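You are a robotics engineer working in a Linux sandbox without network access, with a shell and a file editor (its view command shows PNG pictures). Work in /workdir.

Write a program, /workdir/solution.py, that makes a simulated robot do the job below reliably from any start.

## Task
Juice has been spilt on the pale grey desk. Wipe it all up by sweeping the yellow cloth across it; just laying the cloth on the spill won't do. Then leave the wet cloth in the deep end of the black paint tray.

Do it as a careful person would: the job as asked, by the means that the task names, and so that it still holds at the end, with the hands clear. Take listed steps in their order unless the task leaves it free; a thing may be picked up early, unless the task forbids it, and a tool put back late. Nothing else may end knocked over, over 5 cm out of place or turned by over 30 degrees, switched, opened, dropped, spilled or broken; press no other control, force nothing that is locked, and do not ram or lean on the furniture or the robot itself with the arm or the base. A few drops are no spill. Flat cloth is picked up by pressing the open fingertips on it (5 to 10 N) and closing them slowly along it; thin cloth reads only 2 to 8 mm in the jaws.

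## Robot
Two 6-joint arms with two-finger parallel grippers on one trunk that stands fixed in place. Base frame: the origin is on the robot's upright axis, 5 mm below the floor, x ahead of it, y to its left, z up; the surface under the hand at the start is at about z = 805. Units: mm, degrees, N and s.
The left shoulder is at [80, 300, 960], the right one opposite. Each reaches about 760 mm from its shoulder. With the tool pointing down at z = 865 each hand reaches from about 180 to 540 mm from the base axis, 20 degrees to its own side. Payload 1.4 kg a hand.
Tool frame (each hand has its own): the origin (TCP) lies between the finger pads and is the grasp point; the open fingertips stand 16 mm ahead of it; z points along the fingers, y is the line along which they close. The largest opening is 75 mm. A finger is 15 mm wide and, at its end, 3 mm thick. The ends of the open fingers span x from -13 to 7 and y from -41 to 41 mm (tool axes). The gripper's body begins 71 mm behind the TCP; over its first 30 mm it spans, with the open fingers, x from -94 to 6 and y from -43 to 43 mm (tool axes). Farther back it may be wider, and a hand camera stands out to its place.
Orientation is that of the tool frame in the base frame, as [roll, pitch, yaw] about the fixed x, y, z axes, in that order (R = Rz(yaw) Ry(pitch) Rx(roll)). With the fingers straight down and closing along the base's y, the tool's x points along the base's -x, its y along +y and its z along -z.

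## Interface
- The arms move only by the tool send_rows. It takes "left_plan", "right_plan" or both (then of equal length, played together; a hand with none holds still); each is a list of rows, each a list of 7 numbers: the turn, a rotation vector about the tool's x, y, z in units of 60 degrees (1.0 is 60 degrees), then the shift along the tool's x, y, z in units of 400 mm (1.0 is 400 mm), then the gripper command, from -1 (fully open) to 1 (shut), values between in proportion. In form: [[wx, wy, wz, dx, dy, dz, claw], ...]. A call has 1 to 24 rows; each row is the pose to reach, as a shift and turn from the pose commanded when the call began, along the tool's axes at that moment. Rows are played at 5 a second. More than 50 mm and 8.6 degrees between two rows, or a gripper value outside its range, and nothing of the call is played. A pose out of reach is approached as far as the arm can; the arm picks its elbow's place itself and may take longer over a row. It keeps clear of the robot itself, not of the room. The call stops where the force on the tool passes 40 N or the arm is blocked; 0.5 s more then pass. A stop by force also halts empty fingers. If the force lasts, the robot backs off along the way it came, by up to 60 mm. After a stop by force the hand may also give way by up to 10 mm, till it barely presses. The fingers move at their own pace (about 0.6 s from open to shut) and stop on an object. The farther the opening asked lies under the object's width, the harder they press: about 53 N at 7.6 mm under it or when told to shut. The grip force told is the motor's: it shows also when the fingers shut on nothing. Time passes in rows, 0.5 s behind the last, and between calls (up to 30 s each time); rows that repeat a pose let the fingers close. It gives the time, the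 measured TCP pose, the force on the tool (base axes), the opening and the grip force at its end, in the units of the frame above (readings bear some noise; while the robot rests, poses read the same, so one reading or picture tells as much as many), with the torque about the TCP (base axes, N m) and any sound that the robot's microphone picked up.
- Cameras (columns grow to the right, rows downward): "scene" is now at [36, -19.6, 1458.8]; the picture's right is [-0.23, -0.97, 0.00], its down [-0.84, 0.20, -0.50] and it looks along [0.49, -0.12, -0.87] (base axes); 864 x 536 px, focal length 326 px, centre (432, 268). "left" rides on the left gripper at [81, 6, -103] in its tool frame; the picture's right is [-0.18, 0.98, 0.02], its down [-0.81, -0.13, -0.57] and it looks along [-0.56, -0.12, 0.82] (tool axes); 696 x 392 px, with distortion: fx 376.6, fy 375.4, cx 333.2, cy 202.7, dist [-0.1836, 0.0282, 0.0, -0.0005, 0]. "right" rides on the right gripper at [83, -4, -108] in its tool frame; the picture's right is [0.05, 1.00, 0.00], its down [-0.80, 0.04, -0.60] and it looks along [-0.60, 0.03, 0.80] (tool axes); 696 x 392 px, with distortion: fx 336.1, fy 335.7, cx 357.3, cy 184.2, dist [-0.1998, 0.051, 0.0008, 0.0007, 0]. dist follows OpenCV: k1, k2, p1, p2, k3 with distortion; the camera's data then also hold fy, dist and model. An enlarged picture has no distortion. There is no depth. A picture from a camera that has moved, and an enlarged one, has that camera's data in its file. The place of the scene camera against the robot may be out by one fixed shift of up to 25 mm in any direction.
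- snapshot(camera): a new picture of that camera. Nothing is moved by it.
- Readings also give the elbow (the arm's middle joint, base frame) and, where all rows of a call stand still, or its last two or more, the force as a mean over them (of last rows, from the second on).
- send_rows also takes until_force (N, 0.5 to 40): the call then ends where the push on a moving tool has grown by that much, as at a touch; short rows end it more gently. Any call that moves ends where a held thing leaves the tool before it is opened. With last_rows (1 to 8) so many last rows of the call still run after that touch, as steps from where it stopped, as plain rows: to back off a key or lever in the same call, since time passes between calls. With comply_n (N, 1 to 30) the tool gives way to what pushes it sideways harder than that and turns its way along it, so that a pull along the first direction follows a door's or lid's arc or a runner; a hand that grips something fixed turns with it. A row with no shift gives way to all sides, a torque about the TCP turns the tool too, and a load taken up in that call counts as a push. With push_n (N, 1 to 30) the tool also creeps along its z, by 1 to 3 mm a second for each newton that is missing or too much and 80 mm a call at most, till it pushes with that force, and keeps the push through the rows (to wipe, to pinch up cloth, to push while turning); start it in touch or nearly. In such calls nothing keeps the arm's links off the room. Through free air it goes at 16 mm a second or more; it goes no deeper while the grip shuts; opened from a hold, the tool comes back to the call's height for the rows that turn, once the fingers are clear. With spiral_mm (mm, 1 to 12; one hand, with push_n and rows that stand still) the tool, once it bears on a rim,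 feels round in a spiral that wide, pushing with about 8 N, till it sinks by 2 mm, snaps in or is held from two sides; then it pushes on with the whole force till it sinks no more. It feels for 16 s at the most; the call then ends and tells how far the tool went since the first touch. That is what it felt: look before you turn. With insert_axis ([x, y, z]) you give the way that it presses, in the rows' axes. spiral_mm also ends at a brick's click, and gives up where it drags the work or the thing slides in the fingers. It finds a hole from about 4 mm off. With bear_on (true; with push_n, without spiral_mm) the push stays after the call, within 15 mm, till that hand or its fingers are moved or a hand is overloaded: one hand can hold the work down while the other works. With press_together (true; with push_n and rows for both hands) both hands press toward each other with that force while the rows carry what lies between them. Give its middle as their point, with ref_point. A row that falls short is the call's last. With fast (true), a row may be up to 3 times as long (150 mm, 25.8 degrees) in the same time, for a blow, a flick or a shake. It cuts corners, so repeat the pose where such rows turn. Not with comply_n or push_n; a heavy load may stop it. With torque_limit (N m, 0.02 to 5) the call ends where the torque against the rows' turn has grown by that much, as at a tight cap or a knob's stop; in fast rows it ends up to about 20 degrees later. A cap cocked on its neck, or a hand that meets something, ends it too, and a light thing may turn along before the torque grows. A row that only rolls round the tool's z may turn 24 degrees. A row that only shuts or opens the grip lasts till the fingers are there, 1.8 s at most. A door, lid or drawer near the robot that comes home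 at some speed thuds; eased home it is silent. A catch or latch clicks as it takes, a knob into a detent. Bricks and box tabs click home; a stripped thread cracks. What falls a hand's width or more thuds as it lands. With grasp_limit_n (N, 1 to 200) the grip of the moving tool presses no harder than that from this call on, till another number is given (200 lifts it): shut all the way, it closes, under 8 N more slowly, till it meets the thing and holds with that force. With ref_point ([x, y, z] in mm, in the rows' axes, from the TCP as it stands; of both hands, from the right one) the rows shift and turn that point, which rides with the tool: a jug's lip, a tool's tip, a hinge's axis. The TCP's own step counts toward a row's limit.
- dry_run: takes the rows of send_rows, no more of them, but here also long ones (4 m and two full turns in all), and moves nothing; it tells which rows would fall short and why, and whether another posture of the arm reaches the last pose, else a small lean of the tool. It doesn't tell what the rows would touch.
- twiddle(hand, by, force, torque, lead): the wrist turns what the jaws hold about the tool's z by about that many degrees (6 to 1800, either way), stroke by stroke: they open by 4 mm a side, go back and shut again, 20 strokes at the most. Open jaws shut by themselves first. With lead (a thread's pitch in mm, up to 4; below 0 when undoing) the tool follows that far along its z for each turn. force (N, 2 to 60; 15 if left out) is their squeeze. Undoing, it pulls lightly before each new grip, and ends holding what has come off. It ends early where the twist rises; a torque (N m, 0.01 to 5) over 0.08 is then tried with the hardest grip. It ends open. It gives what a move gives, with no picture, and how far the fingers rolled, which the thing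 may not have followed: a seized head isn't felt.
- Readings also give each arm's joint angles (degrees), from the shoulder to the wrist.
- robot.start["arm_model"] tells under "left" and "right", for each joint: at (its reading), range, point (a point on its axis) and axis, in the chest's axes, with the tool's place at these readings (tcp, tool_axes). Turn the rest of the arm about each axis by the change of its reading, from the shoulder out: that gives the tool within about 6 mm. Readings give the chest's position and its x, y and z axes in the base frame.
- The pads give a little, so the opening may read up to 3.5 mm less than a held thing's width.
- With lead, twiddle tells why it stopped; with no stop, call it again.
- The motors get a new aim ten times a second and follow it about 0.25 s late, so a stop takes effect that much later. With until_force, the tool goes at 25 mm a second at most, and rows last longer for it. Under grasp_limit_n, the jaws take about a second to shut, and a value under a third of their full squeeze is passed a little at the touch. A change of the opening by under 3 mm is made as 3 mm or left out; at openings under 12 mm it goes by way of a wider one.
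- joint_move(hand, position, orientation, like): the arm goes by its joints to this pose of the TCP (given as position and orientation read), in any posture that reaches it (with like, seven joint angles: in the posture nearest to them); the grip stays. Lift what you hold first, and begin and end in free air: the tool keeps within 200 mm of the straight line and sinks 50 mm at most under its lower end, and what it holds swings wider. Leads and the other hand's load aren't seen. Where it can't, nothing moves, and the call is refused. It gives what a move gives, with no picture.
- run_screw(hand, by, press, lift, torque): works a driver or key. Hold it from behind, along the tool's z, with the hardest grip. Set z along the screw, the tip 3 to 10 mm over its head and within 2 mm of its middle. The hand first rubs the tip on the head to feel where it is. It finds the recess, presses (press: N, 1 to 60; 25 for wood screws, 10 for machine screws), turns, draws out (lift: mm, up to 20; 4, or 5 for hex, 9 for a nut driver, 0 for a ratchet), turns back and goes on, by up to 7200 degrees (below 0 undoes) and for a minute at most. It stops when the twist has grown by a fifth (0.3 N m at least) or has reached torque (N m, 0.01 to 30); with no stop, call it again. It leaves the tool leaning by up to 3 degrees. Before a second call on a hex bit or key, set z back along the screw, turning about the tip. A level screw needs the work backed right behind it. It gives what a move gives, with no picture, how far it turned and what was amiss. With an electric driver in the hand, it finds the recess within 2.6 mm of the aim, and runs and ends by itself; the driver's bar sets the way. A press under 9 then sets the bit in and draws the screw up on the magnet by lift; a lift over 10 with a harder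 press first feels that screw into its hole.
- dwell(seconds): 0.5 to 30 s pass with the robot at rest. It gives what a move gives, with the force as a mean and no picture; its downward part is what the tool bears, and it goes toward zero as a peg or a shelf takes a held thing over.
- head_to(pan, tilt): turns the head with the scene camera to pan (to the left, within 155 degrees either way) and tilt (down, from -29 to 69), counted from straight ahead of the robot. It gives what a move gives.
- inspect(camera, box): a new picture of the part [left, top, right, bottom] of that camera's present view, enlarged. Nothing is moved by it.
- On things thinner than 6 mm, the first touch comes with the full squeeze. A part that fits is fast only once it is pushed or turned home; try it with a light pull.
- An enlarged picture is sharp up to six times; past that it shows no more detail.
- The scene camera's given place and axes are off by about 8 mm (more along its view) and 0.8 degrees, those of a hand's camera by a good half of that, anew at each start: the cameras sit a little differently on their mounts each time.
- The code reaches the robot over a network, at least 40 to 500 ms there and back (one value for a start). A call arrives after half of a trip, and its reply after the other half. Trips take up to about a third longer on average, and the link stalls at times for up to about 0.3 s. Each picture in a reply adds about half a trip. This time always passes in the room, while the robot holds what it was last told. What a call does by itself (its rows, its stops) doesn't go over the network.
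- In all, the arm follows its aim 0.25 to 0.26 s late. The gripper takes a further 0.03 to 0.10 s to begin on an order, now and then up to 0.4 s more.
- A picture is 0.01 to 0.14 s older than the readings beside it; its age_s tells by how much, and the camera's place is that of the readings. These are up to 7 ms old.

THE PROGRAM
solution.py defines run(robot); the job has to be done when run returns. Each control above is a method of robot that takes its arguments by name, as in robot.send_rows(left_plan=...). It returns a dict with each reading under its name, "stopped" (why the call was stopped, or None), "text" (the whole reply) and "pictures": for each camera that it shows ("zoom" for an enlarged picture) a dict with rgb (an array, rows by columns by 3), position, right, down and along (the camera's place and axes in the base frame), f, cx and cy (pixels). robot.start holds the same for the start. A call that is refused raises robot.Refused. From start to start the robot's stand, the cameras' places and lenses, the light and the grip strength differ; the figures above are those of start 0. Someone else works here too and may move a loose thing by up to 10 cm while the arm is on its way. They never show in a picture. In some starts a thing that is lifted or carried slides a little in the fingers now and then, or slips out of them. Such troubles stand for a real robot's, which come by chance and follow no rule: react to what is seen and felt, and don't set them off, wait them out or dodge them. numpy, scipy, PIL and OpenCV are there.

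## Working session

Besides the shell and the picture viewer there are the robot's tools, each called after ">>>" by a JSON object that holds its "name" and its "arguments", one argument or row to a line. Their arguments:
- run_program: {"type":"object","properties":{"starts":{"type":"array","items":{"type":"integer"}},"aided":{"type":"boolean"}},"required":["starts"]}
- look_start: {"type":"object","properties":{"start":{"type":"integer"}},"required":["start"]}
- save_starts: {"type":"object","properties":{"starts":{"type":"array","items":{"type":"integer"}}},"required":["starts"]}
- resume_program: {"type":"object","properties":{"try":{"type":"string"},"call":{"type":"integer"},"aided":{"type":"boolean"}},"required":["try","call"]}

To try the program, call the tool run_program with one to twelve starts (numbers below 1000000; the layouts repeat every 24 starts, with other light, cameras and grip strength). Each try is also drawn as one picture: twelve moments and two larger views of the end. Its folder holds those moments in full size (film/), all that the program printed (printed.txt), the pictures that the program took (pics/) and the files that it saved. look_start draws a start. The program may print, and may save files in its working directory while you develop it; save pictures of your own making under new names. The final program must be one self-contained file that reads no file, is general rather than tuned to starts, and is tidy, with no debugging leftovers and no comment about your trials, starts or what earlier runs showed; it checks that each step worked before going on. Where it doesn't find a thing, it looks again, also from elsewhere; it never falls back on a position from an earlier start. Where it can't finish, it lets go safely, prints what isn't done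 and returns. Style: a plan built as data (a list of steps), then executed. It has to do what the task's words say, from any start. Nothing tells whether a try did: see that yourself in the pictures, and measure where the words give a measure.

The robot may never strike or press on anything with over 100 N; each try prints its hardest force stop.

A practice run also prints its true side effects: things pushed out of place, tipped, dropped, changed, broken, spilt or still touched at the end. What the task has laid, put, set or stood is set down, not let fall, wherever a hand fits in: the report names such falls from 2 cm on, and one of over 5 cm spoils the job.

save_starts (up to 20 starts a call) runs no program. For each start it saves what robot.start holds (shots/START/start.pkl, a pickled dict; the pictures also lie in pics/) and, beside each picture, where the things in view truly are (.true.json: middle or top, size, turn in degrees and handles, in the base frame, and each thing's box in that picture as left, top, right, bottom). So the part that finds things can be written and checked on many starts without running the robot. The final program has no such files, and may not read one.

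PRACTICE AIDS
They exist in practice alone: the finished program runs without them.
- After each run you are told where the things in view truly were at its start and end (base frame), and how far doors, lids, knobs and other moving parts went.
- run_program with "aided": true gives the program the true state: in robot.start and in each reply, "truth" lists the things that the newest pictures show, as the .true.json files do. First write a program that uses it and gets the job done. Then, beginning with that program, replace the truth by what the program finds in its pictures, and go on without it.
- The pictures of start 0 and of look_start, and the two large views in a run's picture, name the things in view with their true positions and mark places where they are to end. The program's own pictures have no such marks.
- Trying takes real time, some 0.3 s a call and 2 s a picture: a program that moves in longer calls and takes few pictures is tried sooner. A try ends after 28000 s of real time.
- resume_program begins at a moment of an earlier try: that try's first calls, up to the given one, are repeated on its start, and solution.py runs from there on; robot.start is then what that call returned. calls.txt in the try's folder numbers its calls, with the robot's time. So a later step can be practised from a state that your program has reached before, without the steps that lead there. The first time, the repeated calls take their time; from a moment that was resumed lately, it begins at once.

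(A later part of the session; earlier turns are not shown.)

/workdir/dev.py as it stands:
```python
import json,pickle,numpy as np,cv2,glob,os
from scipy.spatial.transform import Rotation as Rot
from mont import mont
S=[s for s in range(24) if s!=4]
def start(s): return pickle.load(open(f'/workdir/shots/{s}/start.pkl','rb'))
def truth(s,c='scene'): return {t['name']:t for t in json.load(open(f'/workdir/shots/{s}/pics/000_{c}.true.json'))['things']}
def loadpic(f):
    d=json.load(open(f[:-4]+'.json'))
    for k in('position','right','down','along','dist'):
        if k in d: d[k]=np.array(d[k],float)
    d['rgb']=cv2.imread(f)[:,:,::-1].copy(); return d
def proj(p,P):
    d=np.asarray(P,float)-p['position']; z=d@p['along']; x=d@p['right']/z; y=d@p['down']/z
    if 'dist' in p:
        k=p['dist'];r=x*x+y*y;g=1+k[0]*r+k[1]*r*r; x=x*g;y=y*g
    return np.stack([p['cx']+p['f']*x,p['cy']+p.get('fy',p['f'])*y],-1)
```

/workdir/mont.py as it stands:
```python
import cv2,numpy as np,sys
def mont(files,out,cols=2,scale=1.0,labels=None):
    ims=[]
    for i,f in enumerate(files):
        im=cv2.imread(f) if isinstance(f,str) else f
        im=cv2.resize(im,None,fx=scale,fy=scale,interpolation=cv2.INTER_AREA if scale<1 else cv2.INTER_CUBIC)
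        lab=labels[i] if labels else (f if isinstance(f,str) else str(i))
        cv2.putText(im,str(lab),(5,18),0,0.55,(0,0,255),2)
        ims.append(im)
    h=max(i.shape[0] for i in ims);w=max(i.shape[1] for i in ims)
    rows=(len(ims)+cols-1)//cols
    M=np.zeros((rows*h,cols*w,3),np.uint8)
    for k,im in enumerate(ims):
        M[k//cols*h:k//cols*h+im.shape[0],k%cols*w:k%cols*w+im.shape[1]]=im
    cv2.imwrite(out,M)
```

View /workdir/view/a.png

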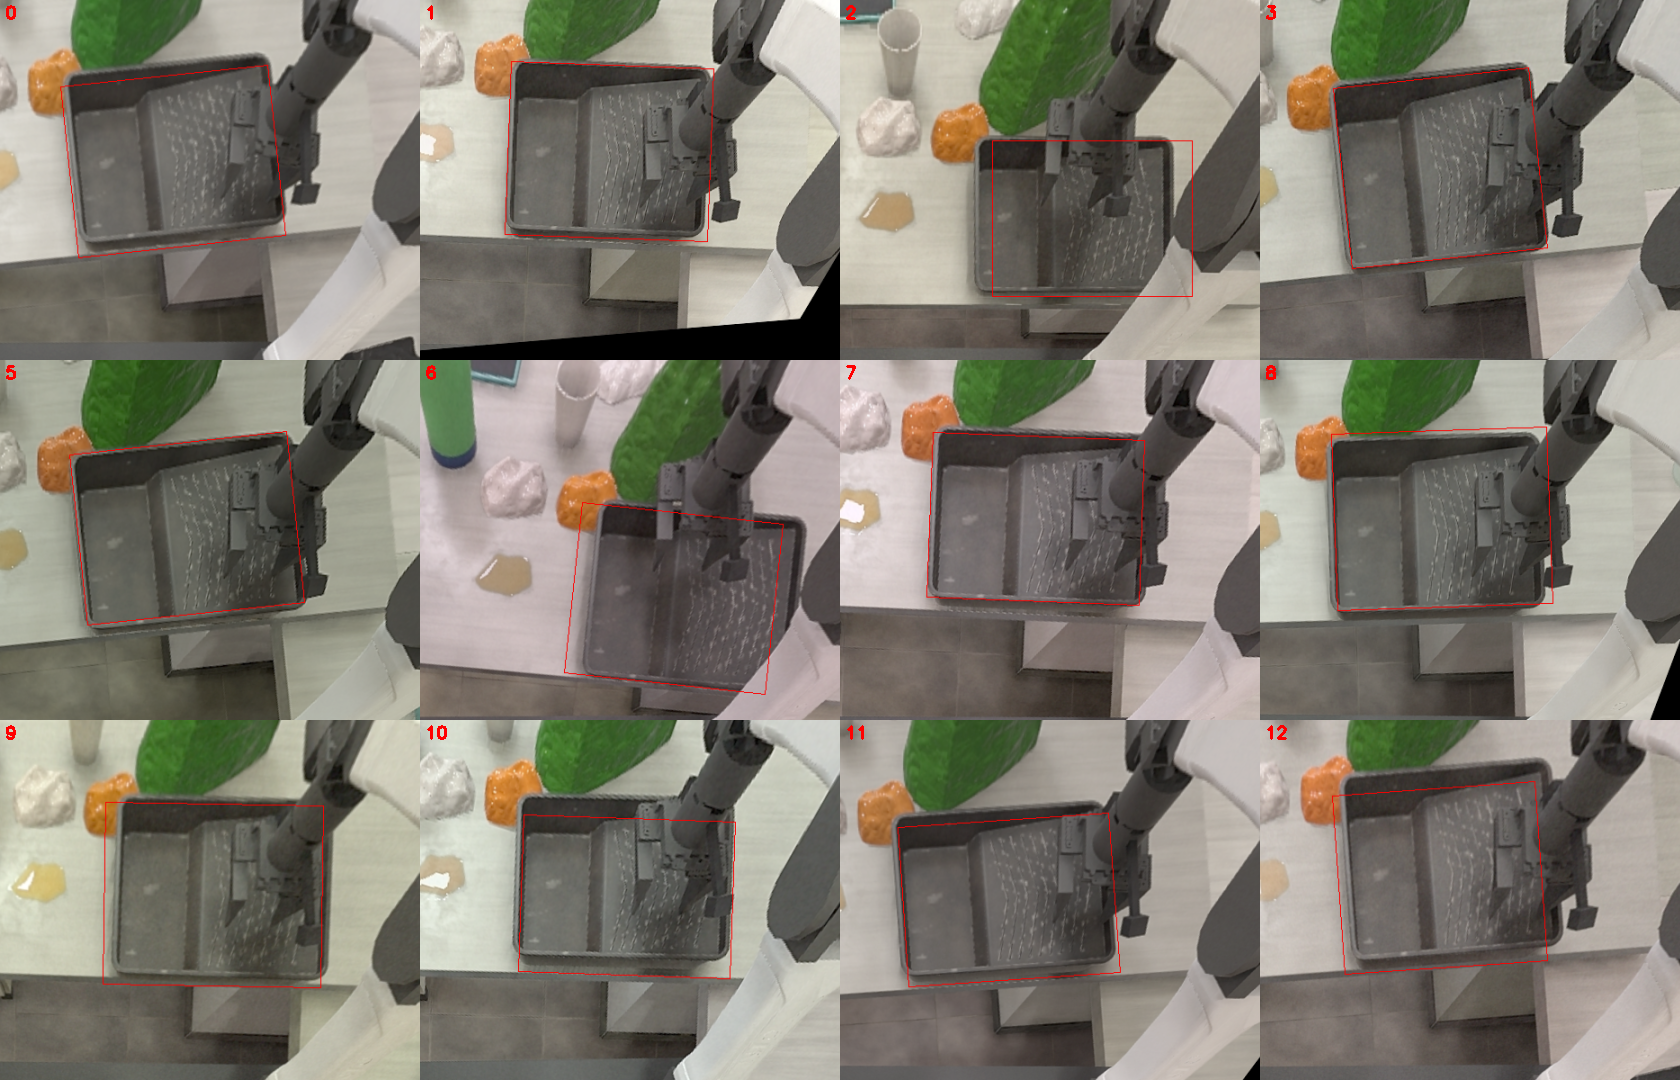

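View /workdir/view/b.png

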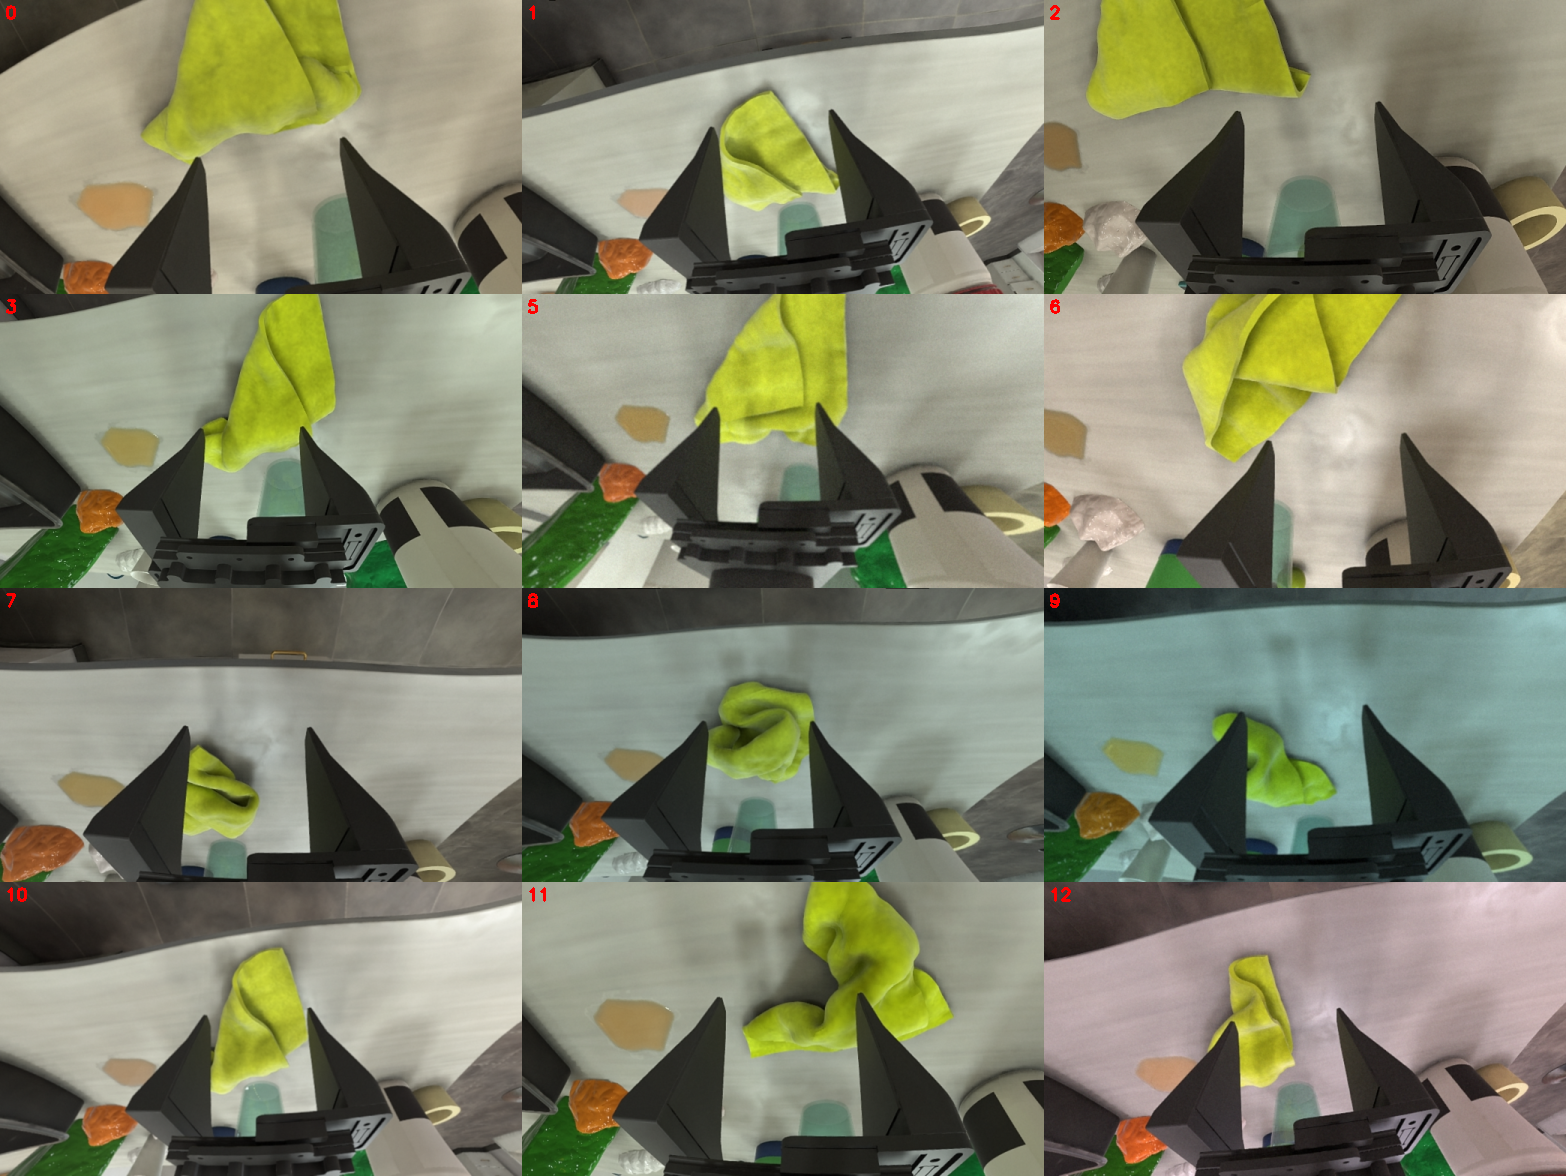

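```bash
cd /workdir; cat > lib0.py <<'E'
import numpy as np, cv2, time
from scipy.spatial.transform import Rotation as Rot
DOWN=np.diag([-1.,1.,-1.])
PIV={'left':np.array([60.,300.]),'right':np.array([60.,-300.])}
def att(side,p,tilt,roll=0,az=None):
    d=np.asarray(p[:2])-PIV[side]
    if az is None: az=np.degrees(np.arctan2(d[1],d[0]))
    return Rot.from_euler('ZY',[az,-tilt],degrees=True).as_matrix()@DOWN@Rot.from_euler('z',roll,degrees=True).as_matrix()
class Bot:
    def __init__(s,robot):
        s.r=robot;s.st=dict(robot.start);s.claw={k:(-1 if s.st[k+'_width']>60 else 1) for k in PIV};s.n=0
    def call(s,name,**k):
        t=time.time();o=getattr(s.r,name)(**k);s.st.update(o);s.n+=1;s.dt=time.time()-t;return o
    def pose(s,side):
        return np.array(s.st[side+'_position'],float),Rot.from_euler('xyz',s.st[side+'_orientation'],degrees=True).as_matrix()
    def log(s,side,tag,o):
        print(s.n,tag,'t',o.get('t'),'p',o[side+'_position'],'o',o[side+'_orientation'],'F',o[side+'_force'],'w',o[side+'_width'],o[side+'_grip_force'],'stop',o['stopped'],list(o.get('pictures',{})),round(s.dt,1))
    def go(s,side,pts,R=None,step=40,claw=None,hold=0,tag='',**k):
        if claw is not None:s.claw[side]=claw
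        p0,R0=s.pose(side);pts=np.atleast_2d(np.array(pts,float))
        w=Rot.from_matrix(R0.T@R).as_rotvec() if R is not None else np.zeros(3)
        P=[];a=p0
        for b in pts:
            n=max(1,int(np.ceil(np.linalg.norm(b-a)/step)),int(np.ceil(np.degrees(np.linalg.norm(w))/7/len(pts))))
            P+=[a+(b-a)*(i+1)/n for i in range(n)];a=b
        rows=[[*(np.degrees(w)*(i+1)/len(P)/60),*(R0.T@(q-p0)/400),s.claw[side]] for i,q in enumerate(P)]
        rows+=[rows[-1]]*hold
        o=s.call('send_rows',**{side+'_plan':[[float(x) for x in r] for r in rows]},**k);s.log(side,tag,o);return o
    def rows(s,side,rows,tag='',**k):
        s.claw[side]=rows[-1][6]
        o=s.call('send_rows',**{side+'_plan':[[float(x) for x in r] for r in rows]},**k);s.log(side,tag,o);return o
def proj(p,P):
    d=np.asarray(P,float)-p['position']; z=d@p['along']; x=d@p['right']/z; y=d@p['down']/z
    return np.stack([p['cx']+p['f']*x,p['cy']+p.get('fy',p['f'])*y],-1)
def back(p,uv,z):
    d=p['along']+p['right']*(uv[0]-p['cx'])/p['f']+p['down']*(uv[1]-p['cy'])/p['f']
    return p['position']+d*(z-p['position'][2])/d[2]
E
cat > e1.py <<'E'
def run(robot):
    b=Bot(robot);T={t['name']:t for t in robot.start['truth']}
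    print([a for a in dir(robot) if not a.startswith('_')]);print(list(T))
    c=np.array(T['yellow cleaning cloth']['centre']);zd=T['paint tray']['foot_top_z'][0]
    sp=back(robot.start['pictures']['scene'],(326,248),zd)-[15,-5,0];print('spill',sp)
    o=b.go('right',[[397,-300,1000],[350,-450,1050]],att('right',[350,-450],10),tag='park');print(o['text'])
    b.go('left',[[397,300,1000],[350,400,1050]],att('left',[350,400],20),tag='park')
    o=b.call('head_to',pan=0,tilt=58);print(o['text'],list(o['pictures']))
    sc=b.call('snapshot',camera='scene')['pictures']['scene']
    def zoom(P,r=90):
        u,v=proj(sc,P);o=b.call('inspect',camera='scene',box=[int(u-r*1.4),int(v-r),int(u+r*1.4),int(v+r)])
        z=o['pictures']['zoom'];print(b.n,'zoom',z['rgb'].shape,z['f'],z['cx'],z['cy'],round(b.dt,1),[t for t in o.get('truth',[]) if 'cloth' in t['name'] or 'uice' in t['name'] or 'spill' in t['name']])
    zoom(sp)
    R=att('left',c,18)
    b.go('left',[c[0],c[1],zd+90],R,tag='over');b.go('left',[c[0],c[1],zd+90],R,tag='over',hold=2)
    b.call('snapshot',camera='left')
    for h in (70,55,45,35):
        b.go('left',[c[0],c[1],zd+h],R,tag='down',step=8,hold=2)
    b.rows('left',[[0,0,0,0,0,0,-1]]*10,push_n=7,tag='press');print(b.st['text'])
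    zoom(c);b.call('snapshot',camera='left')
    b.rows('left',[[0,0,0,0,0,0,g] for g in list(np.linspace(-.8,1,10))+[1,1]],push_n=7,tag='close');print(b.st['text'])
    zoom(c);b.call('snapshot',camera='left')
    b.go('left',[c[0],c[1],zd+200],R,tag='lift',step=20)
    zoom(c+[0,0,100]);b.call('snapshot',camera='left')
    R=att('left',sp,22)
    a=sp+[-90,0,0]
    b.go('left',a+[0,0,200],R,tag='carry',step=25)
    b.go('left',a+[0,0,60],R,tag='lower',step=15,hold=2)
    zoom(sp)
    b.rows('left',[[0,0,0,0,0,0,1]]*14,push_n=5,tag='press')
    zoom(sp);b.call('snapshot',camera='left')
    p,_=b.pose('left')
    b.go('left',p+[140,0,0],step=12,push_n=5,tag='wipe');print(b.st['text'])
    zoom(sp)
    p,_=b.pose('left')
    b.go('left',[p+[0,0,170],[400,300,1020]],step=25,tag='off')
    zoom(sp)
E
cat lib0.py e1.py > solution.py
```

```text
(no output)
```

>>> {"name": "run_program", "arguments": {
  "starts": [0],
  "aided": true
}}

```text
start 0: the program ran to its end; ended at 41 s after 31 calls; force stops 0; side effects: yellow cloth is still touched; picture: runs/003_start0/film.png
truly, at the start (base frame, mm): yellow cleaning cloth middle [368.0, 292.0, 819.0], its own corners [[443.0, 232.0, 809.0], [422.0, 304.0, 809.0], [273.0, 350.0, 806.0], [396.0, 337.0, 829.0]], 42% lying open; paint tray middle [482.0, -188.0, 837.0], turned -84.0 degrees; drinking glass middle [539.0, 361.0, 850.0], turned 70.0 degrees; crumpled sandwich wrapper middle [636.0, 139.0, 827.0]; green flask middle [700.0, 283.0, 918.0], turned 80.0 degrees; lime middle [689.0, 420.0, 825.0], turned 98.0 degrees; filler jar middle [591.0, 562.0, 899.0], turned 126.0 degrees; flask stopper middle [700.0, 283.0, 1036.0], turned 80.0 degrees; crumpled snack packet middle [633.0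, 10.0, 833.0]; green lunch bag middle [755.0, -136.0, 895.0]; black tool pouch middle [78.0, -532.0, 819.0]; tape measure middle [790.0, 405.0, 823.0], turned 68.0 degrees
truly, at the end (base frame, mm): yellow cleaning cloth middle [576.0, 103.0, 892.0], its own corners [[651.0, 74.0, 896.0], [623.0, 98.0, 910.0], [502.0, 151.0, 822.0], [608.0, 110.0, 904.0]], 21% lying open; paint tray middle [482.0, -188.0, 837.0], turned -84.0 degrees; crumpled sandwich wrapper middle [653.0, 141.0, 828.0]; crumpled snack packet middle [655.0, 17.0, 833.0]; green flask middle [700.0, 283.0, 918.0], turned 80.0 degrees; plastic cup middle [812.0, 112.0, 851.0], turned 131.0 degrees; flask stopper middle [700.0, 283.0, 1036.0], turned 80.0 degrees; green lunch bag middle [755.0, -136.0, 895.0]; crumpled tissue middle [886.0, -39.0, 821.0]; black tool pouch middle [78.0, -532.0, 819.0]; tape measure middle [790.0, 405.0, 823.0], turned 68.0 degrees; mobile phone middle [906.0, 307.0, 810.0], turned 121.0 degrees
1 [{'name': 'yellow cleaning cloth', 'centre': [412.0, 128.0, 851.0], 'corners': [[322.0, 148.0, 819.0], [465.0, 80.0, 832.0], [487.0, 98.0, 863.0], [334.0, 188.0, 817.0]], 'top_z': 901.0, 'own_corners': [[487.0, 98.0, 863.0], [458.0, 123.0, 868.0], [334.0, 188.0, 817.0], [444.0, 135.0, 860.0]], 'lies_open': 0.25}]
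25 press t 35.5 p [429.9, 122.9, 829.4] o [179.7, 22.4, 160.0] F [-3.8, 0.8, 2.5] w 15.2 51.8 stop None [] 39.1
26 zoom (536, 864, 3) 969.7 595.8 321.6 2.9 [{'name': 'yellow cleaning cloth', 'centre': [423.0, 124.0, 820.0], 'corners': [[328.0, 153.0, 817.0], [464.0, 67.0, 817.0], [501.0, 102.0, 836.0], [337.0, 196.0, 821.0]], 'top_z': 862.0, 'own_corners': [[501.0, 102.0, 836.0], [470.0, 119.0, 830.0], [337.0, 196.0, 821.0], [454.0, 130.0, 825.0]], 'lies_open': 0.32}]
28 wipe t 39.1 p [575.0, 107.7, 826.4] o [-179.8, 23.2, 159.7] F [-15.5, 4.5, 3.3] w 15.2 52.0 stop None [] 36.8
t: 39.1
left_position: [575.0, 107.7, 826.4]
left_orientation: [-179.8, 23.2, 159.7]
left_force: [-15.5, 4.5, 3.3]
left_torque: [-0.02, -0.15, 0.43]
left_width: 15.2
left_grip_force: 52.0
left_joint angles: [20.4, 58.6, 0.0, 52.6, 45.5, 89.8, 0.1]
left_elbow: [290.2, 213.9, 1097.2]
right_position: [351.7, -450.2, 1051.1]
right_orientation: [-179.7, 10.0, 152.6]
right_force: [-1.2, 0.8, -1.4]
right_torque: [-0.05, 0.01, -0.01]
right_width: 75.0
right_grip_force: 0.1
right_joint angles: [-27.1, 15.6, 0.0, 69.4, 85.0, 90.4, 0.3]
right_elbow: [141.2, -341.3, 1213.8]
left joints allow a turn about the tool's z of: [110.0, -120.0]
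chest position: [-0.1, 0.0, 960.0]
chest axes: [[1.0, 0.0, 0.0001], [0.0, 1.0, 0.0], [-0.0001, 0.0, 1.0]]
head pan, tilt: [0.0, 58.1]
29 zoom (536, 864, 3) 969.7 595.8 321.6 3.6 [{'name': 'yellow cleaning cloth', 'centre': [563.0, 107.0, 819.0], 'corners': [[470.0, 138.0, 818.0], [596.0, 42.0, 810.0], [616.0, 104.0, 809.0], [476.0, 181.0, 822.0]], 'top_z': 859.0, 'own_corners': [[614.0, 56.0, 838.0], [614.0, 100.0, 827.0], [476.0, 181.0, 822.0], [595.0, 114.0, 824.0]], 'lies_open': 0.32}]
30 off t 41.0 p [573.6, 110.0, 915.3] o [-180.0, 22.1, 159.4] F [-2.0, 0.1, -0.3] w 15.2 52.5 stop None [] 19.8
31 zoom (536, 864, 3) 969.7 595.8 321.6 2.7 [{'name': 'yellow cleaning cloth', 'centre': [576.0, 103.0, 892.0], 'corners': [[491.0, 126.0, 859.0], [625.0, 60.0, 868.0], [651.0, 73.0, 896.0], [501.0, 152.0, 824.0]], 'top_z': 944.0, 'own_corners': [[651.0, 73.0, 896.0], [623.0, 98.0, 910.0], [501.0, 152.0, 824.0], [608.0, 110.0, 904.0]], 'lies_open': 0.21}]
```

```bash
cd /workdir; ls runs/003_start0 runs/003_start0/pics; grep -v -E '^(left_|right_|chest|head|t:)' runs/003_start0/printed.txt | cut -c1-260; head -c 1200 runs/003_start0/calls.txt
```

```text
runs/003_start0:
calls.txt
film
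film.png
pics
printed.txt
solution.py

runs/003_start0/pics:
000_left.json
000_left.png
000_right.json
000_right.png
000_scene.json
000_scene.png
005_scene.json
005_scene.png
006_zoom.json
006_zoom.png
009_left.json
009_left.png
017_zoom.json
017_zoom.png
018_left.json
018_left.png
020_zoom.json
020_zoom.png
021_left.json
021_left.png
024_zoom.json
024_zoom.png
025_left.json
025_left.png
029_zoom.json
029_zoom.png
031_zoom.json
031_zoom.png
032_left.json
032_left.png
035_zoom.json
035_zoom.png
037_zoom.json
037_zoom.png
['Refused', 'start']
['yellow cleaning cloth', 'paint tray', 'drinking glass', 'crumpled sandwich wrapper', 'green flask', 'lime', 'filler jar', 'flask stopper', 'crumpled snack packet', 'green lunch bag', 'black tool pouch', 'tape measure']
spill [500.94333535 132.57029775 805.        ]
1 park t 2.2 p [351.8, -449.8, 1051.2] o [-179.7, 10.0, 152.7] F [1.7, -0.5, 0.1] w 75.0 0.1 stop None [] 3.6
right joints allow a turn about the tool's z of: [120.0, -120.0]
2 park t 4.6 p [350.9, 400.2, 1049.5] o [179.7, 19.8, -160.8] F [4.5, 1.4, 4.4] w 75.0 0.0 stop None [] 3.3
5 zoom (536, 864, 3) 969.7 595.8 321.6 1.1 [{'name': 'yellow cleaning cloth', 'centre': [368.0, 292.0, 819.0], 'corners': [[273.0, 350.0, 806.0], [405.0, 201.0, 811.0], [443.0, 232.0, 809.0], [405.0, 361.0, 808.0]], 'top_z': 844.0, 'own_corners': [[443.0, 232.
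6 over t 8.2 p [368.6, 292.8, 899.6] o [-179.6, 18.7, 178.3] F [1.5, 1.3, 3.6] w 75.0 0.1 stop None [] 2.5
7 over t 9.5 p [367.9, 292.0, 895.3] o [-180.0, 18.1, 178.5] F [-0.6, 0.5, 1.3] w 75.0 0.1 stop None [] 1.6
9 down t 11.4 p [368.5, 291.6, 875.1] o [-179.9, 18.1, 178.6] F [0.9, 0.7, 1.1] w 75.0 0.0 stop None [] 2.7
10 down t 12.9 p [368.3, 291.8, 860.1] o [179.8, 18.0, 178.4] F [-0.4, -0.2, 0.9] w 75.0 0.0 stop None [] 3.8
11 down t 14.4 p [367.9, 291.8, 849.0] o [179.8, 17.8, 178.5] F [-0.2, 0.7, 1.3] w 75.0 0.1 stop None [] 5.2
12 down t 15.9 p [367.3, 291.8, 838.9] o [-179.8, 18.1, 178.7] F [0.3, 0.0, 2.0] w 75.0 0.2 stop None [] 6.2
13 press t 18.5 p [374.4, 291.5, 824.5] o [-179.9, 18.2, 178.6] F [-2.9, -0.1, 7.6] w 75.0 0.1 stop None [] 14.3
left joints allow a turn about the tool's z of: [120.0, -120.0]
14 zoom (536, 864, 3) 969.7 828.0 184.6 2.3 [{'name': 'yellow cleaning cloth', 'centre': [370.0, 291.0, 814.0], 'corners': [[272.0, 322.0, 807.0], [419.0, 202.0, 811.0], [451.0, 239.0, 809.0], [271.0, 357.0, 816.0]], 'top_z': 837.0, 'own_corners': [[451.0, 239
16 close t 22.8 p [386.7, 291.3, 824.0] o [-179.8, 20.8, 178.6] F [-3.7, 0.4, 9.9] w 15.6 52.8 stop None [] 31.5
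left joints allow a turn about the tool's z of: [120.0, -120.0]
17 zoom (536, 864, 3) 969.7 828.0 184.6 2.9 [{'name': 'yellow cleaning cloth', 'centre': [381.0, 295.0, 818.0], 'corners': [[283.0, 315.0, 817.0], [440.0, 241.0, 811.0], [454.0, 275.0, 837.0], [287.0, 359.0, 822.0]], 'top_z': 856.0, 'own_corners': [[454.0, 275
19 lift t 26.0 p [365.6, 291.7, 986.7] o [-179.8, 14.4, 178.5] F [-3.8, 0.5, -4.0] w 15.4 53.0 stop None [] 28.4
20 zoom (536, 864, 3) 969.7 881.6 253.1 2.9 [{'name': 'yellow cleaning cloth', 'centre': [361.0, 292.0, 967.0], 'corners': [[273.0, 290.0, 924.0], [421.0, 261.0, 943.0], [439.0, 282.0, 975.0], [275.0, 316.0, 900.0]], 'top_z': 1014.0, 'own_corners': [[439.0, 28
22 carry t 28.6 p [409.1, 138.9, 1008.6] o [179.5, 22.3, 161.4] F [-5.5, 3.3, -3.4] w 15.2 52.0 stop None [] 22.1
23 lower t 31.7 p [416.3, 130.1, 868.3] o [179.8, 22.4, 160.2] F [0.3, -0.6, 1.6] w 15.2 51.9 stop None [] 31.1
24 zoom (536, 864, 3) 969.7 595.8 321.6 3.1 [{'name': 'yellow cleaning cloth', 'centre': [412.0, 128.0, 851.0], 'corners': [[322.0, 148.0, 819.0], [465.0, 80.0, 832.0], [487.0, 98.0, 863.0], [334.0, 188.0, 817.0]], 'top_z': 901.0, 'own_corners': [[487.0, 98.0,
25 press t 35.5 p [429.9, 122.9, 829.4] o [179.7, 22.4, 160.0] F [-3.8, 0.8, 2.5] w 15.2 51.8 stop None [] 39.1
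26 zoom (536, 864, 3) 969.7 595.8 321.6 2.9 [{'name': 'yellow cleaning cloth', 'centre': [423.0, 124.0, 820.0], 'corners': [[328.0, 153.0, 817.0], [464.0, 67.0, 817.0], [501.0, 102.0, 836.0], [337.0, 196.0, 821.0]], 'top_z': 862.0, 'own_corners': [[501.0, 102.
28 wipe t 39.1 p [575.0, 107.7, 826.4] o [-179.8, 23.2, 159.7] F [-15.5, 4.5, 3.3] w 15.2 52.0 stop None [] 36.8
left joints allow a turn about the tool's z of: [110.0, -120.0]
29 zoom (536, 864, 3) 969.7 595.8 321.6 3.6 [{'name': 'yellow cleaning cloth', 'centre': [563.0, 107.0, 819.0], 'corners': [[470.0, 138.0, 818.0], [596.0, 42.0, 810.0], [616.0, 104.0, 809.0], [476.0, 181.0, 822.0]], 'top_z': 859.0, 'own_corners': [[614.0, 56.0
30 off t 41.0 p [573.6, 110.0, 915.3] o [-180.0, 22.1, 159.4] F [-2.0, 0.1, -0.3] w 15.2 52.5 stop None [] 19.8
31 zoom (536, 864, 3) 969.7 595.8 321.6 2.7 [{'name': 'yellow cleaning cloth', 'centre': [576.0, 103.0, 892.0], 'corners': [[491.0, 126.0, 859.0], [625.0, 60.0, 868.0], [651.0, 73.0, 896.0], [501.0, 152.0, 824.0]], 'top_z': 944.0, 'own_corners': [[651.0, 73.0,
1 2.2 s send_rows
2 4.6 s send_rows
3 6.0 s head_to
4 6.2 s snapshot
5 6.4 s inspect
6 8.2 s send_rows
7 9.5 s send_rows
8 9.6 s snapshot
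9 11.4 s send_rows
10 12.9 s send_rows
11 14.4 s send_rows
12 15.9 s send_rows
13 18.5 s send_rows
14 18.7 s inspect
15 19.0 s snapshot
16 22.8 s send_rows
17 22.9 s inspect
18 23.2 s snapshot
19 26.0 s send_rows
20 26.2 s inspect
21 26.4 s snapshot
22 28.6 s send_rows
23 31.7 s send_rows
24 31.9 s inspect
25 35.5 s send_rows
26 35.6 s inspect
27 35.9 s snapshot
28 39.1 s send_rows
29 39.2 s inspect
30 41.0 s send_rows
31 41.2 s inspect
```

View /workdir/runs/003_start0/film.png

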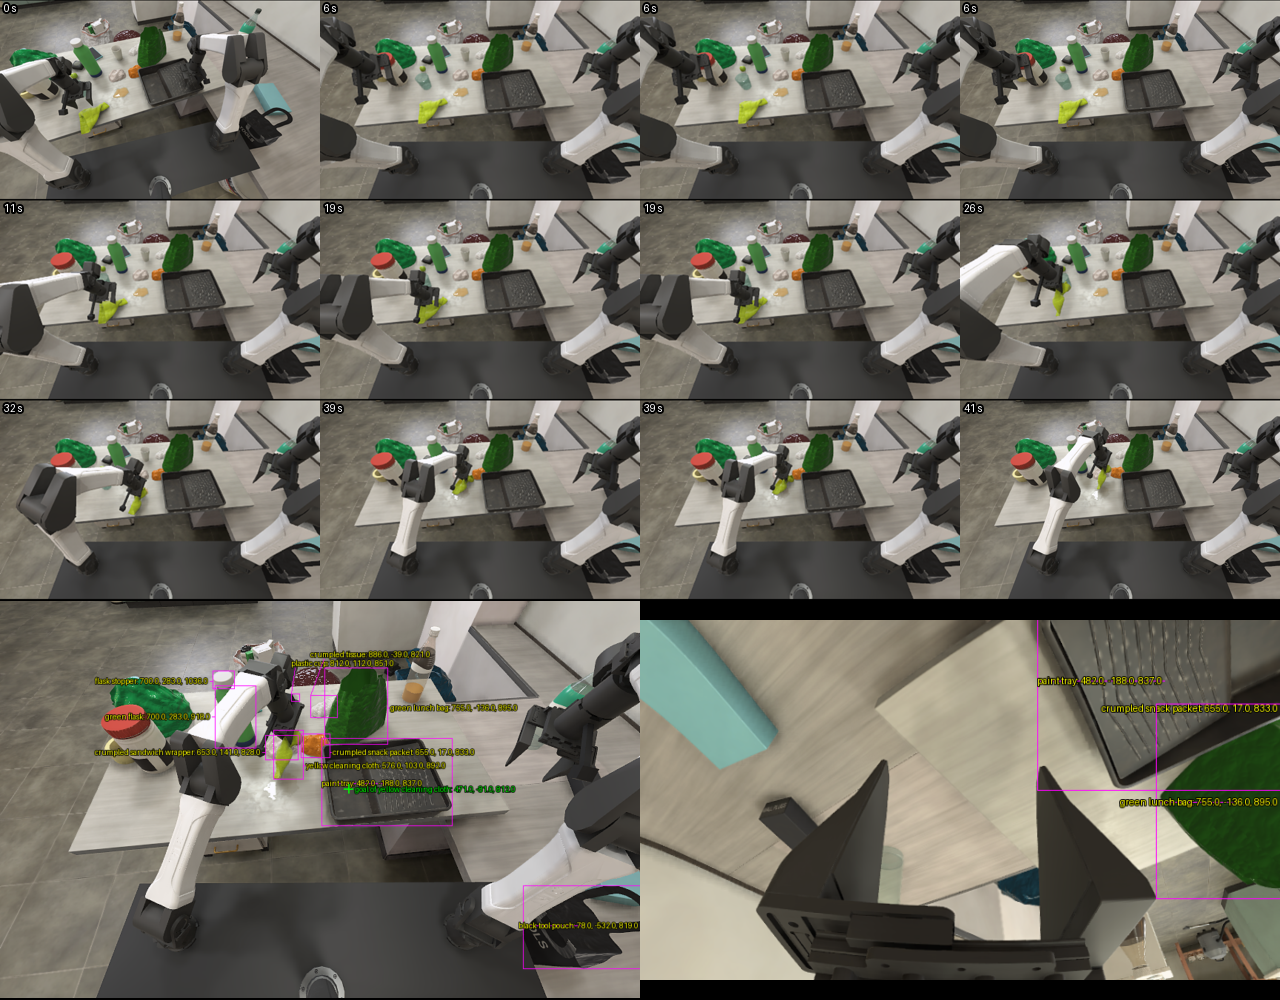

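```bash
cd /workdir; python3 -c "
from dev import *
F=sorted(glob.glob('runs/003_start0/pics/*.png'))[4:]
mont(F,'view/a.png',3,0.62,[os.path.basename(f) for f in F])"; cat runs/003_start0/pics/006_zoom.json
```

```text
{"position": [41.6, -0.1, 1461.8], "right": [-0.0004, -1.0, 0.0], "down": [-0.8486, 0.0003, -0.5291], "along": [0.5291, -0.0002, -0.8486], "f": 969.7, "cx": 595.8, "cy": 321.6, "age_s": 0.025}
```

View /workdir/view/a.png

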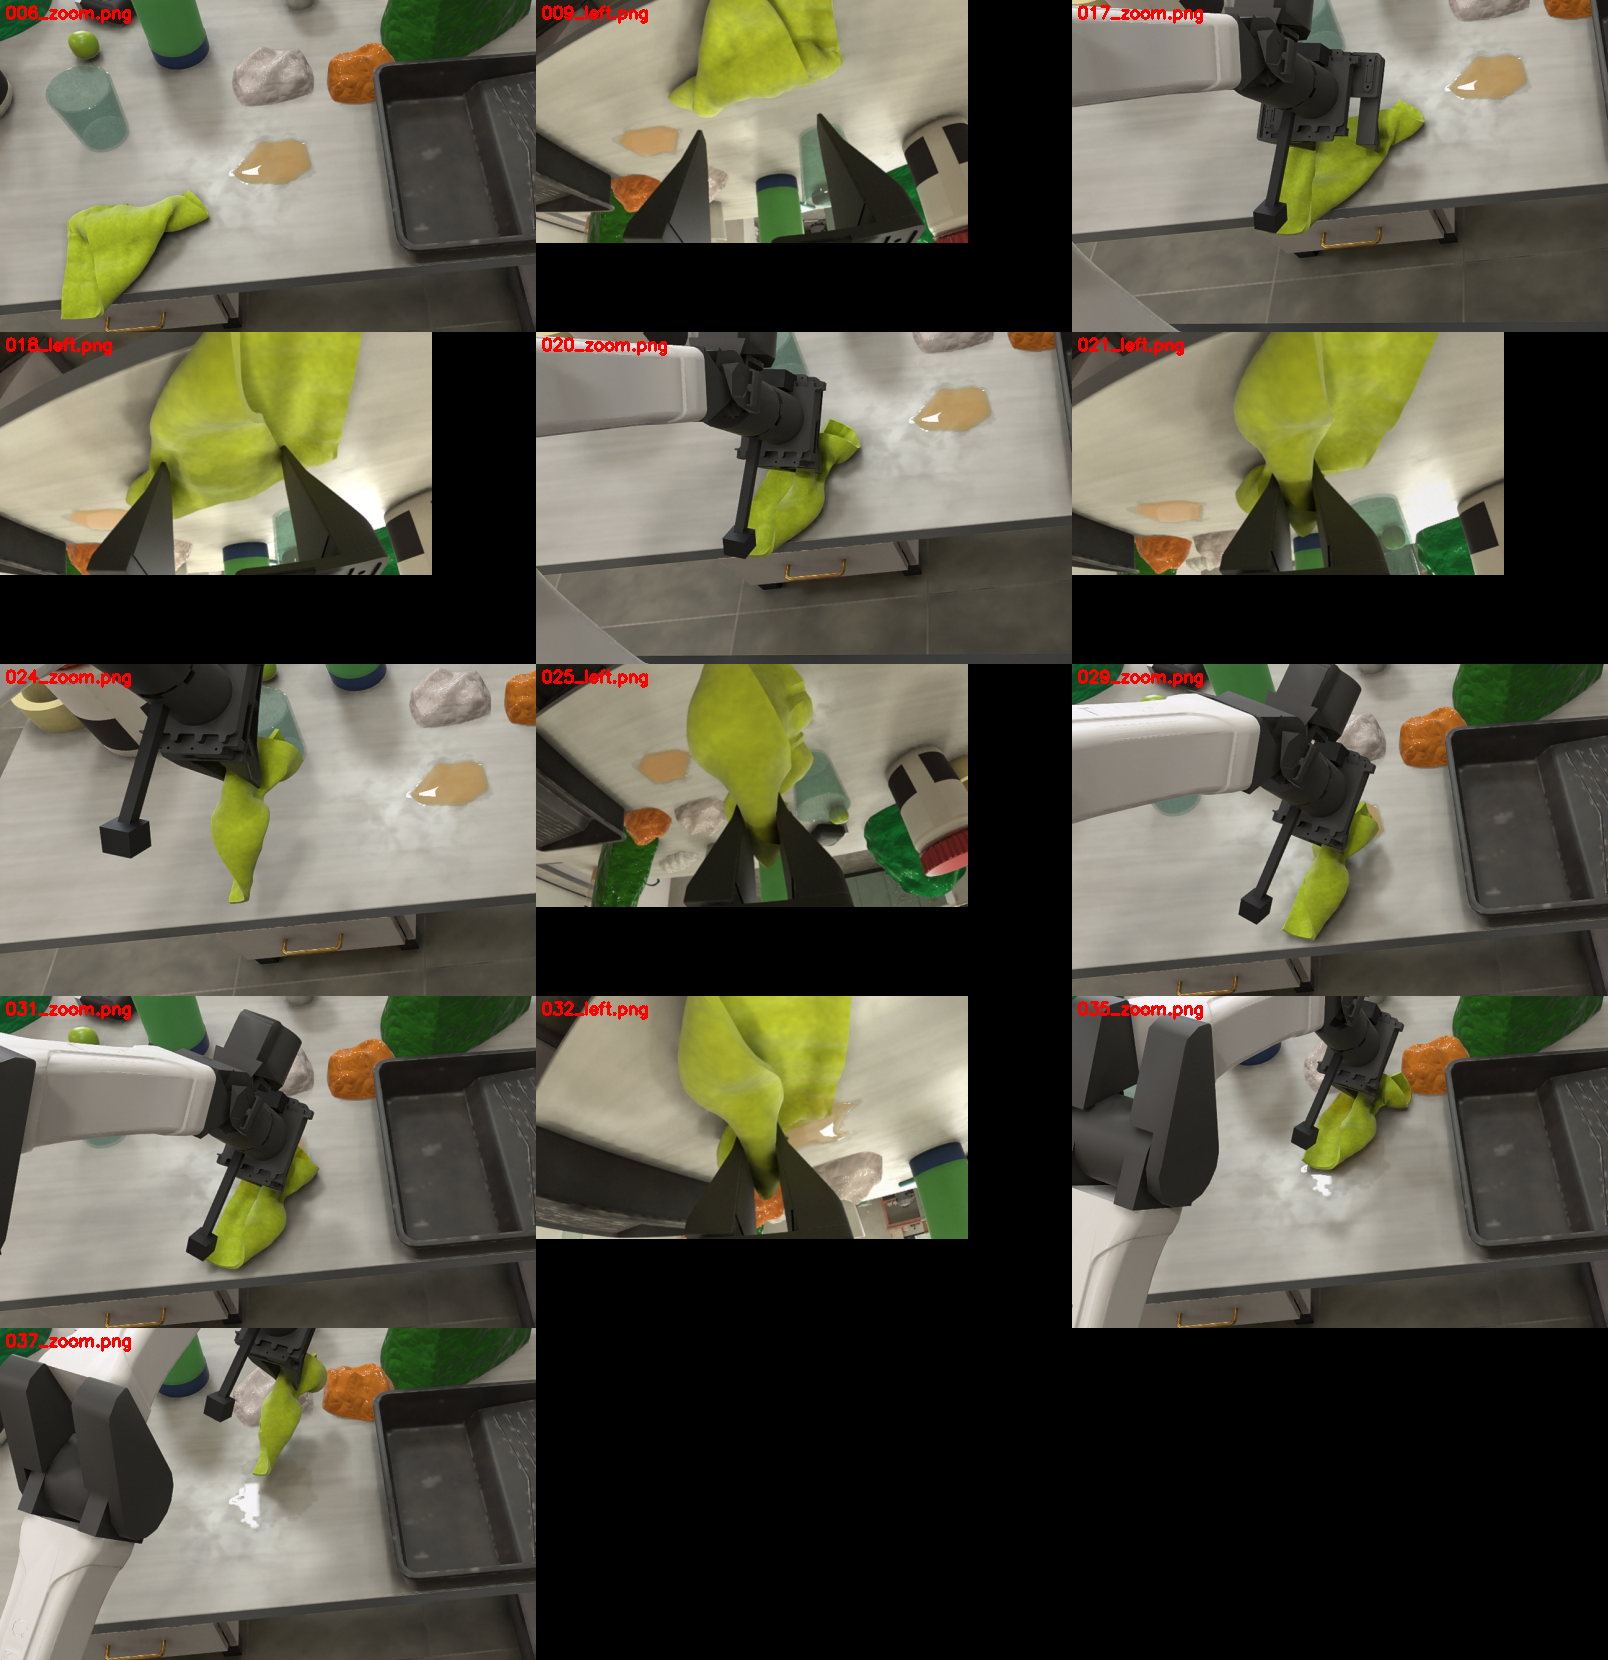

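```bash
cd /workdir; cat > e2.py <<'E'
def run(robot):
    b=Bot(robot);sp=np.array([501,125,805.]);zd=805
    sc=b.call('snapshot',camera='scene')['pictures']['scene']
    def zoom(P,r=45):
        u,v=proj(sc,P);o=b.call('inspect',camera='scene',box=[int(u-r*1.6),int(v-r),int(u+r*1.6),int(v+r)])
        print(b.n,'zoom',o.get('t'),[t for t in o.get('truth',[]) if 'cloth' in t['name'] or 'uice' in t['name'] or 'spill' in t['name']])
    o=b.go('left',[[400,290,930]],att('left',[400,290],15),step=35,tag='off');print(o['text'])
    zoom(sp)
    b.call('dwell',seconds=8);zoom(sp)
    R=att('left',sp,18)
    b.go('left',[[480,200,900],[480,200,835]],R,step=25,tag='down')
    b.rows('left',[[0,0,0,0,0,0,1]]*4,push_n=5,tag='press')
    p,_=b.pose('left')
    b.go('left',[[490,70,p[2]],[520,70,p[2]],[520,190,p[2]]],step=16,push_n=5,tag='wipe')
    b.go('left',[[500,200,900],[400,290,930]],att('left',[400,290],15),step=35,tag='off')
    zoom(sp)
    b.go('left',[[400,290,840]],step=25,tag='down')
    b.rows('left',[[0,0,0,0,0,0,-1]],tag='open')
    b.go('left',[[380,290,950]],step=25,tag='up')
    zoom(sp,100)
    for i in range(3):
        b.call('dwell',seconds=20);print(b.dt);zoom(sp)
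E
cat lib0.py e2.py > solution.py
```

```text
(no output)
```

>>> {"name": "resume_program", "arguments": {
  "try": "runs/003_start0",
  "call": 30,
  "aided": true
}}

```text
start 0: the program ran to its end; ended at 131 s after 20 calls; force stops 0; side effects: none; picture: runs/004_start0/film.png
truly, at the start (base frame, mm): yellow cleaning cloth middle [368.0, 292.0, 819.0], its own corners [[443.0, 232.0, 809.0], [422.0, 304.0, 809.0], [273.0, 350.0, 806.0], [396.0, 337.0, 829.0]], 42% lying open; paint tray middle [482.0, -188.0, 837.0], turned -84.0 degrees; drinking glass middle [539.0, 361.0, 850.0], turned 70.0 degrees; crumpled sandwich wrapper middle [636.0, 139.0, 827.0]; green flask middle [700.0, 283.0, 918.0], turned 80.0 degrees; lime middle [689.0, 420.0, 825.0], turned 98.0 degrees; filler jar middle [591.0, 562.0, 899.0], turned 126.0 degrees; flask stopper middle [700.0, 283.0, 1036.0], turned 80.0 degrees; crumpled snack packet middle [633.0, 10.0, 833.0]; green lunch bag middle [755.0, -136.0, 895.0]; black tool pouch middle [78.0, -532.0, 819.0]; tape measure middle [790.0, 405.0, 823.0], turned 68.0 degrees
truly, at the end (base frame, mm): yellow cleaning cloth middle [381.0, 281.0, 822.0], its own corners [[463.0, 301.0, 837.0], [420.0, 301.0, 845.0], [291.0, 340.0, 820.0], [401.0, 311.0, 849.0]], 37% lying open; paint tray middle [482.0, -188.0, 837.0], turned -84.0 degrees; drinking glass middle [539.0, 361.0, 850.0], turned 70.0 degrees; green flask middle [700.0, 283.0, 918.0], turned 80.0 degrees; flask stopper middle [700.0, 283.0, 1036.0], turned 80.0 degrees; crumpled sandwich wrapper middle [653.0, 141.0, 828.0]; filler jar middle [591.0, 562.0, 899.0], turned 126.0 degrees; lime middle [689.0, 420.0, 825.0],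 turned 98.0 degrees; black tool pouch middle [78.0, -532.0, 819.0]; crumpled snack packet middle [655.0, 17.0, 833.0]; tape measure middle [790.0, 405.0, 823.0], turned 68.0 degrees
], 'lies_open': 0.2}]
6 down t 55.3 p [483.4, 207.0, 843.0] o [-179.9, 18.6, 163.2] F [1.9, 0.3, 2.6] w 15.2 51.8 stop None [] 22.8
7 press t 56.8 p [486.8, 206.6, 834.1] o [-179.9, 18.6, 163.2] F [-3.1, 0.1, 3.0] w 15.2 52.0 stop None [] 15.5
8 wipe t 61.3 p [548.4, 160.0, 824.9] o [-177.7, 24.6, 162.2] F [4.4, -5.9, 5.3] w 15.2 51.5 stop None [] 44.8
9 off t 63.4 p [393.3, 303.0, 923.1] o [177.2, 9.3, 174.9] F [6.4, -2.1, -0.9] w 15.2 51.0 stop None [] 19.3
10 zoom None [{'name': 'yellow cleaning cloth', 'centre': [386.0, 302.0, 901.0], 'corners': [[297.0, 301.0, 864.0], [466.0, 297.0, 890.0], [466.0, 297.0, 890.0], [300.0, 323.0, 837.0]], 'top_z': 947.0, 'own_corners': [[466.0, 297.0, 890.0], [433.0, 312.0, 910.0], [300.0, 323.0, 837.0], [415.0, 318.0, 907.0]], 'lies_open': 0.2}]
11 down t 65.2 p [397.7, 293.2, 847.0] o [177.3, 9.7, 174.6] F [-1.3, 0.3, 2.3] w 15.2 51.4 stop None [] 11.9
12 open t 66.5 p [397.3, 294.4, 845.1] o [176.4, 9.6, 176.2] F [-1.5, -0.2, 1.0] w 74.8 0.0 stop None [] 6.5
13 up t 68.2 p [378.7, 290.9, 941.8] o [176.4, 8.4, 176.6] F [-0.6, 0.2, -2.9] w 74.8 0.1 stop None [] 6.5
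14 zoom None [{'name': 'yellow cleaning cloth', 'centre': [381.0, 281.0, 822.0], 'corners': [[289.0, 285.0, 819.0], [443.0, 244.0, 828.0], [463.0, 301.0, 837.0], [291.0, 340.0, 820.0]], 'top_z': 861.0, 'own_corners': [[463.0, 301.0, 837.0], [420.0, 301.0, 845.0], [291.0, 340.0, 820.0], [401.0, 311.0, 849.0]], 'lies_open': 0.37}]
22.62627863883972
16 zoom None [{'name': 'yellow cleaning cloth', 'centre': [381.0, 281.0, 822.0], 'corners': [[289.0, 285.0, 819.0], [443.0, 244.0, 828.0], [463.0, 301.0, 837.0], [291.0, 340.0, 820.0]], 'top_z': 861.0, 'own_corners': [[463.0, 301.0, 837.0], [420.0, 301.0, 845.0], [291.0, 340.0, 820.0], [401.0, 311.0, 849.0]], 'lies_open': 0.37}]
21.955684423446655
18 zoom None [{'name': 'yellow cleaning cloth', 'centre': [381.0, 281.0, 822.0], 'corners': [[289.0, 285.0, 819.0], [443.0, 244.0, 828.0], [463.0, 301.0, 837.0], [291.0, 340.0, 820.0]], 'top_z': 861.0, 'own_corners': [[463.0, 301.0, 837.0], [420.0, 301.0, 845.0], [291.0, 340.0, 820.0], [401.0, 311.0, 849.0]], 'lies_open': 0.37}]
21.991811513900757
20 zoom None [{'name': 'yellow cleaning cloth', 'centre': [381.0, 281.0, 822.0], 'corners': [[289.0, 285.0, 819.0], [443.0, 244.0, 828.0], [463.0, 301.0, 837.0], [291.0, 340.0, 820.0]], 'top_z': 861.0, 'own_corners': [[463.0, 301.0, 837.0], [420.0, 301.0, 845.0], [291.0, 340.0, 820.0], [401.0, 311.0, 849.0]], 'lies_open': 0.37}]
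```

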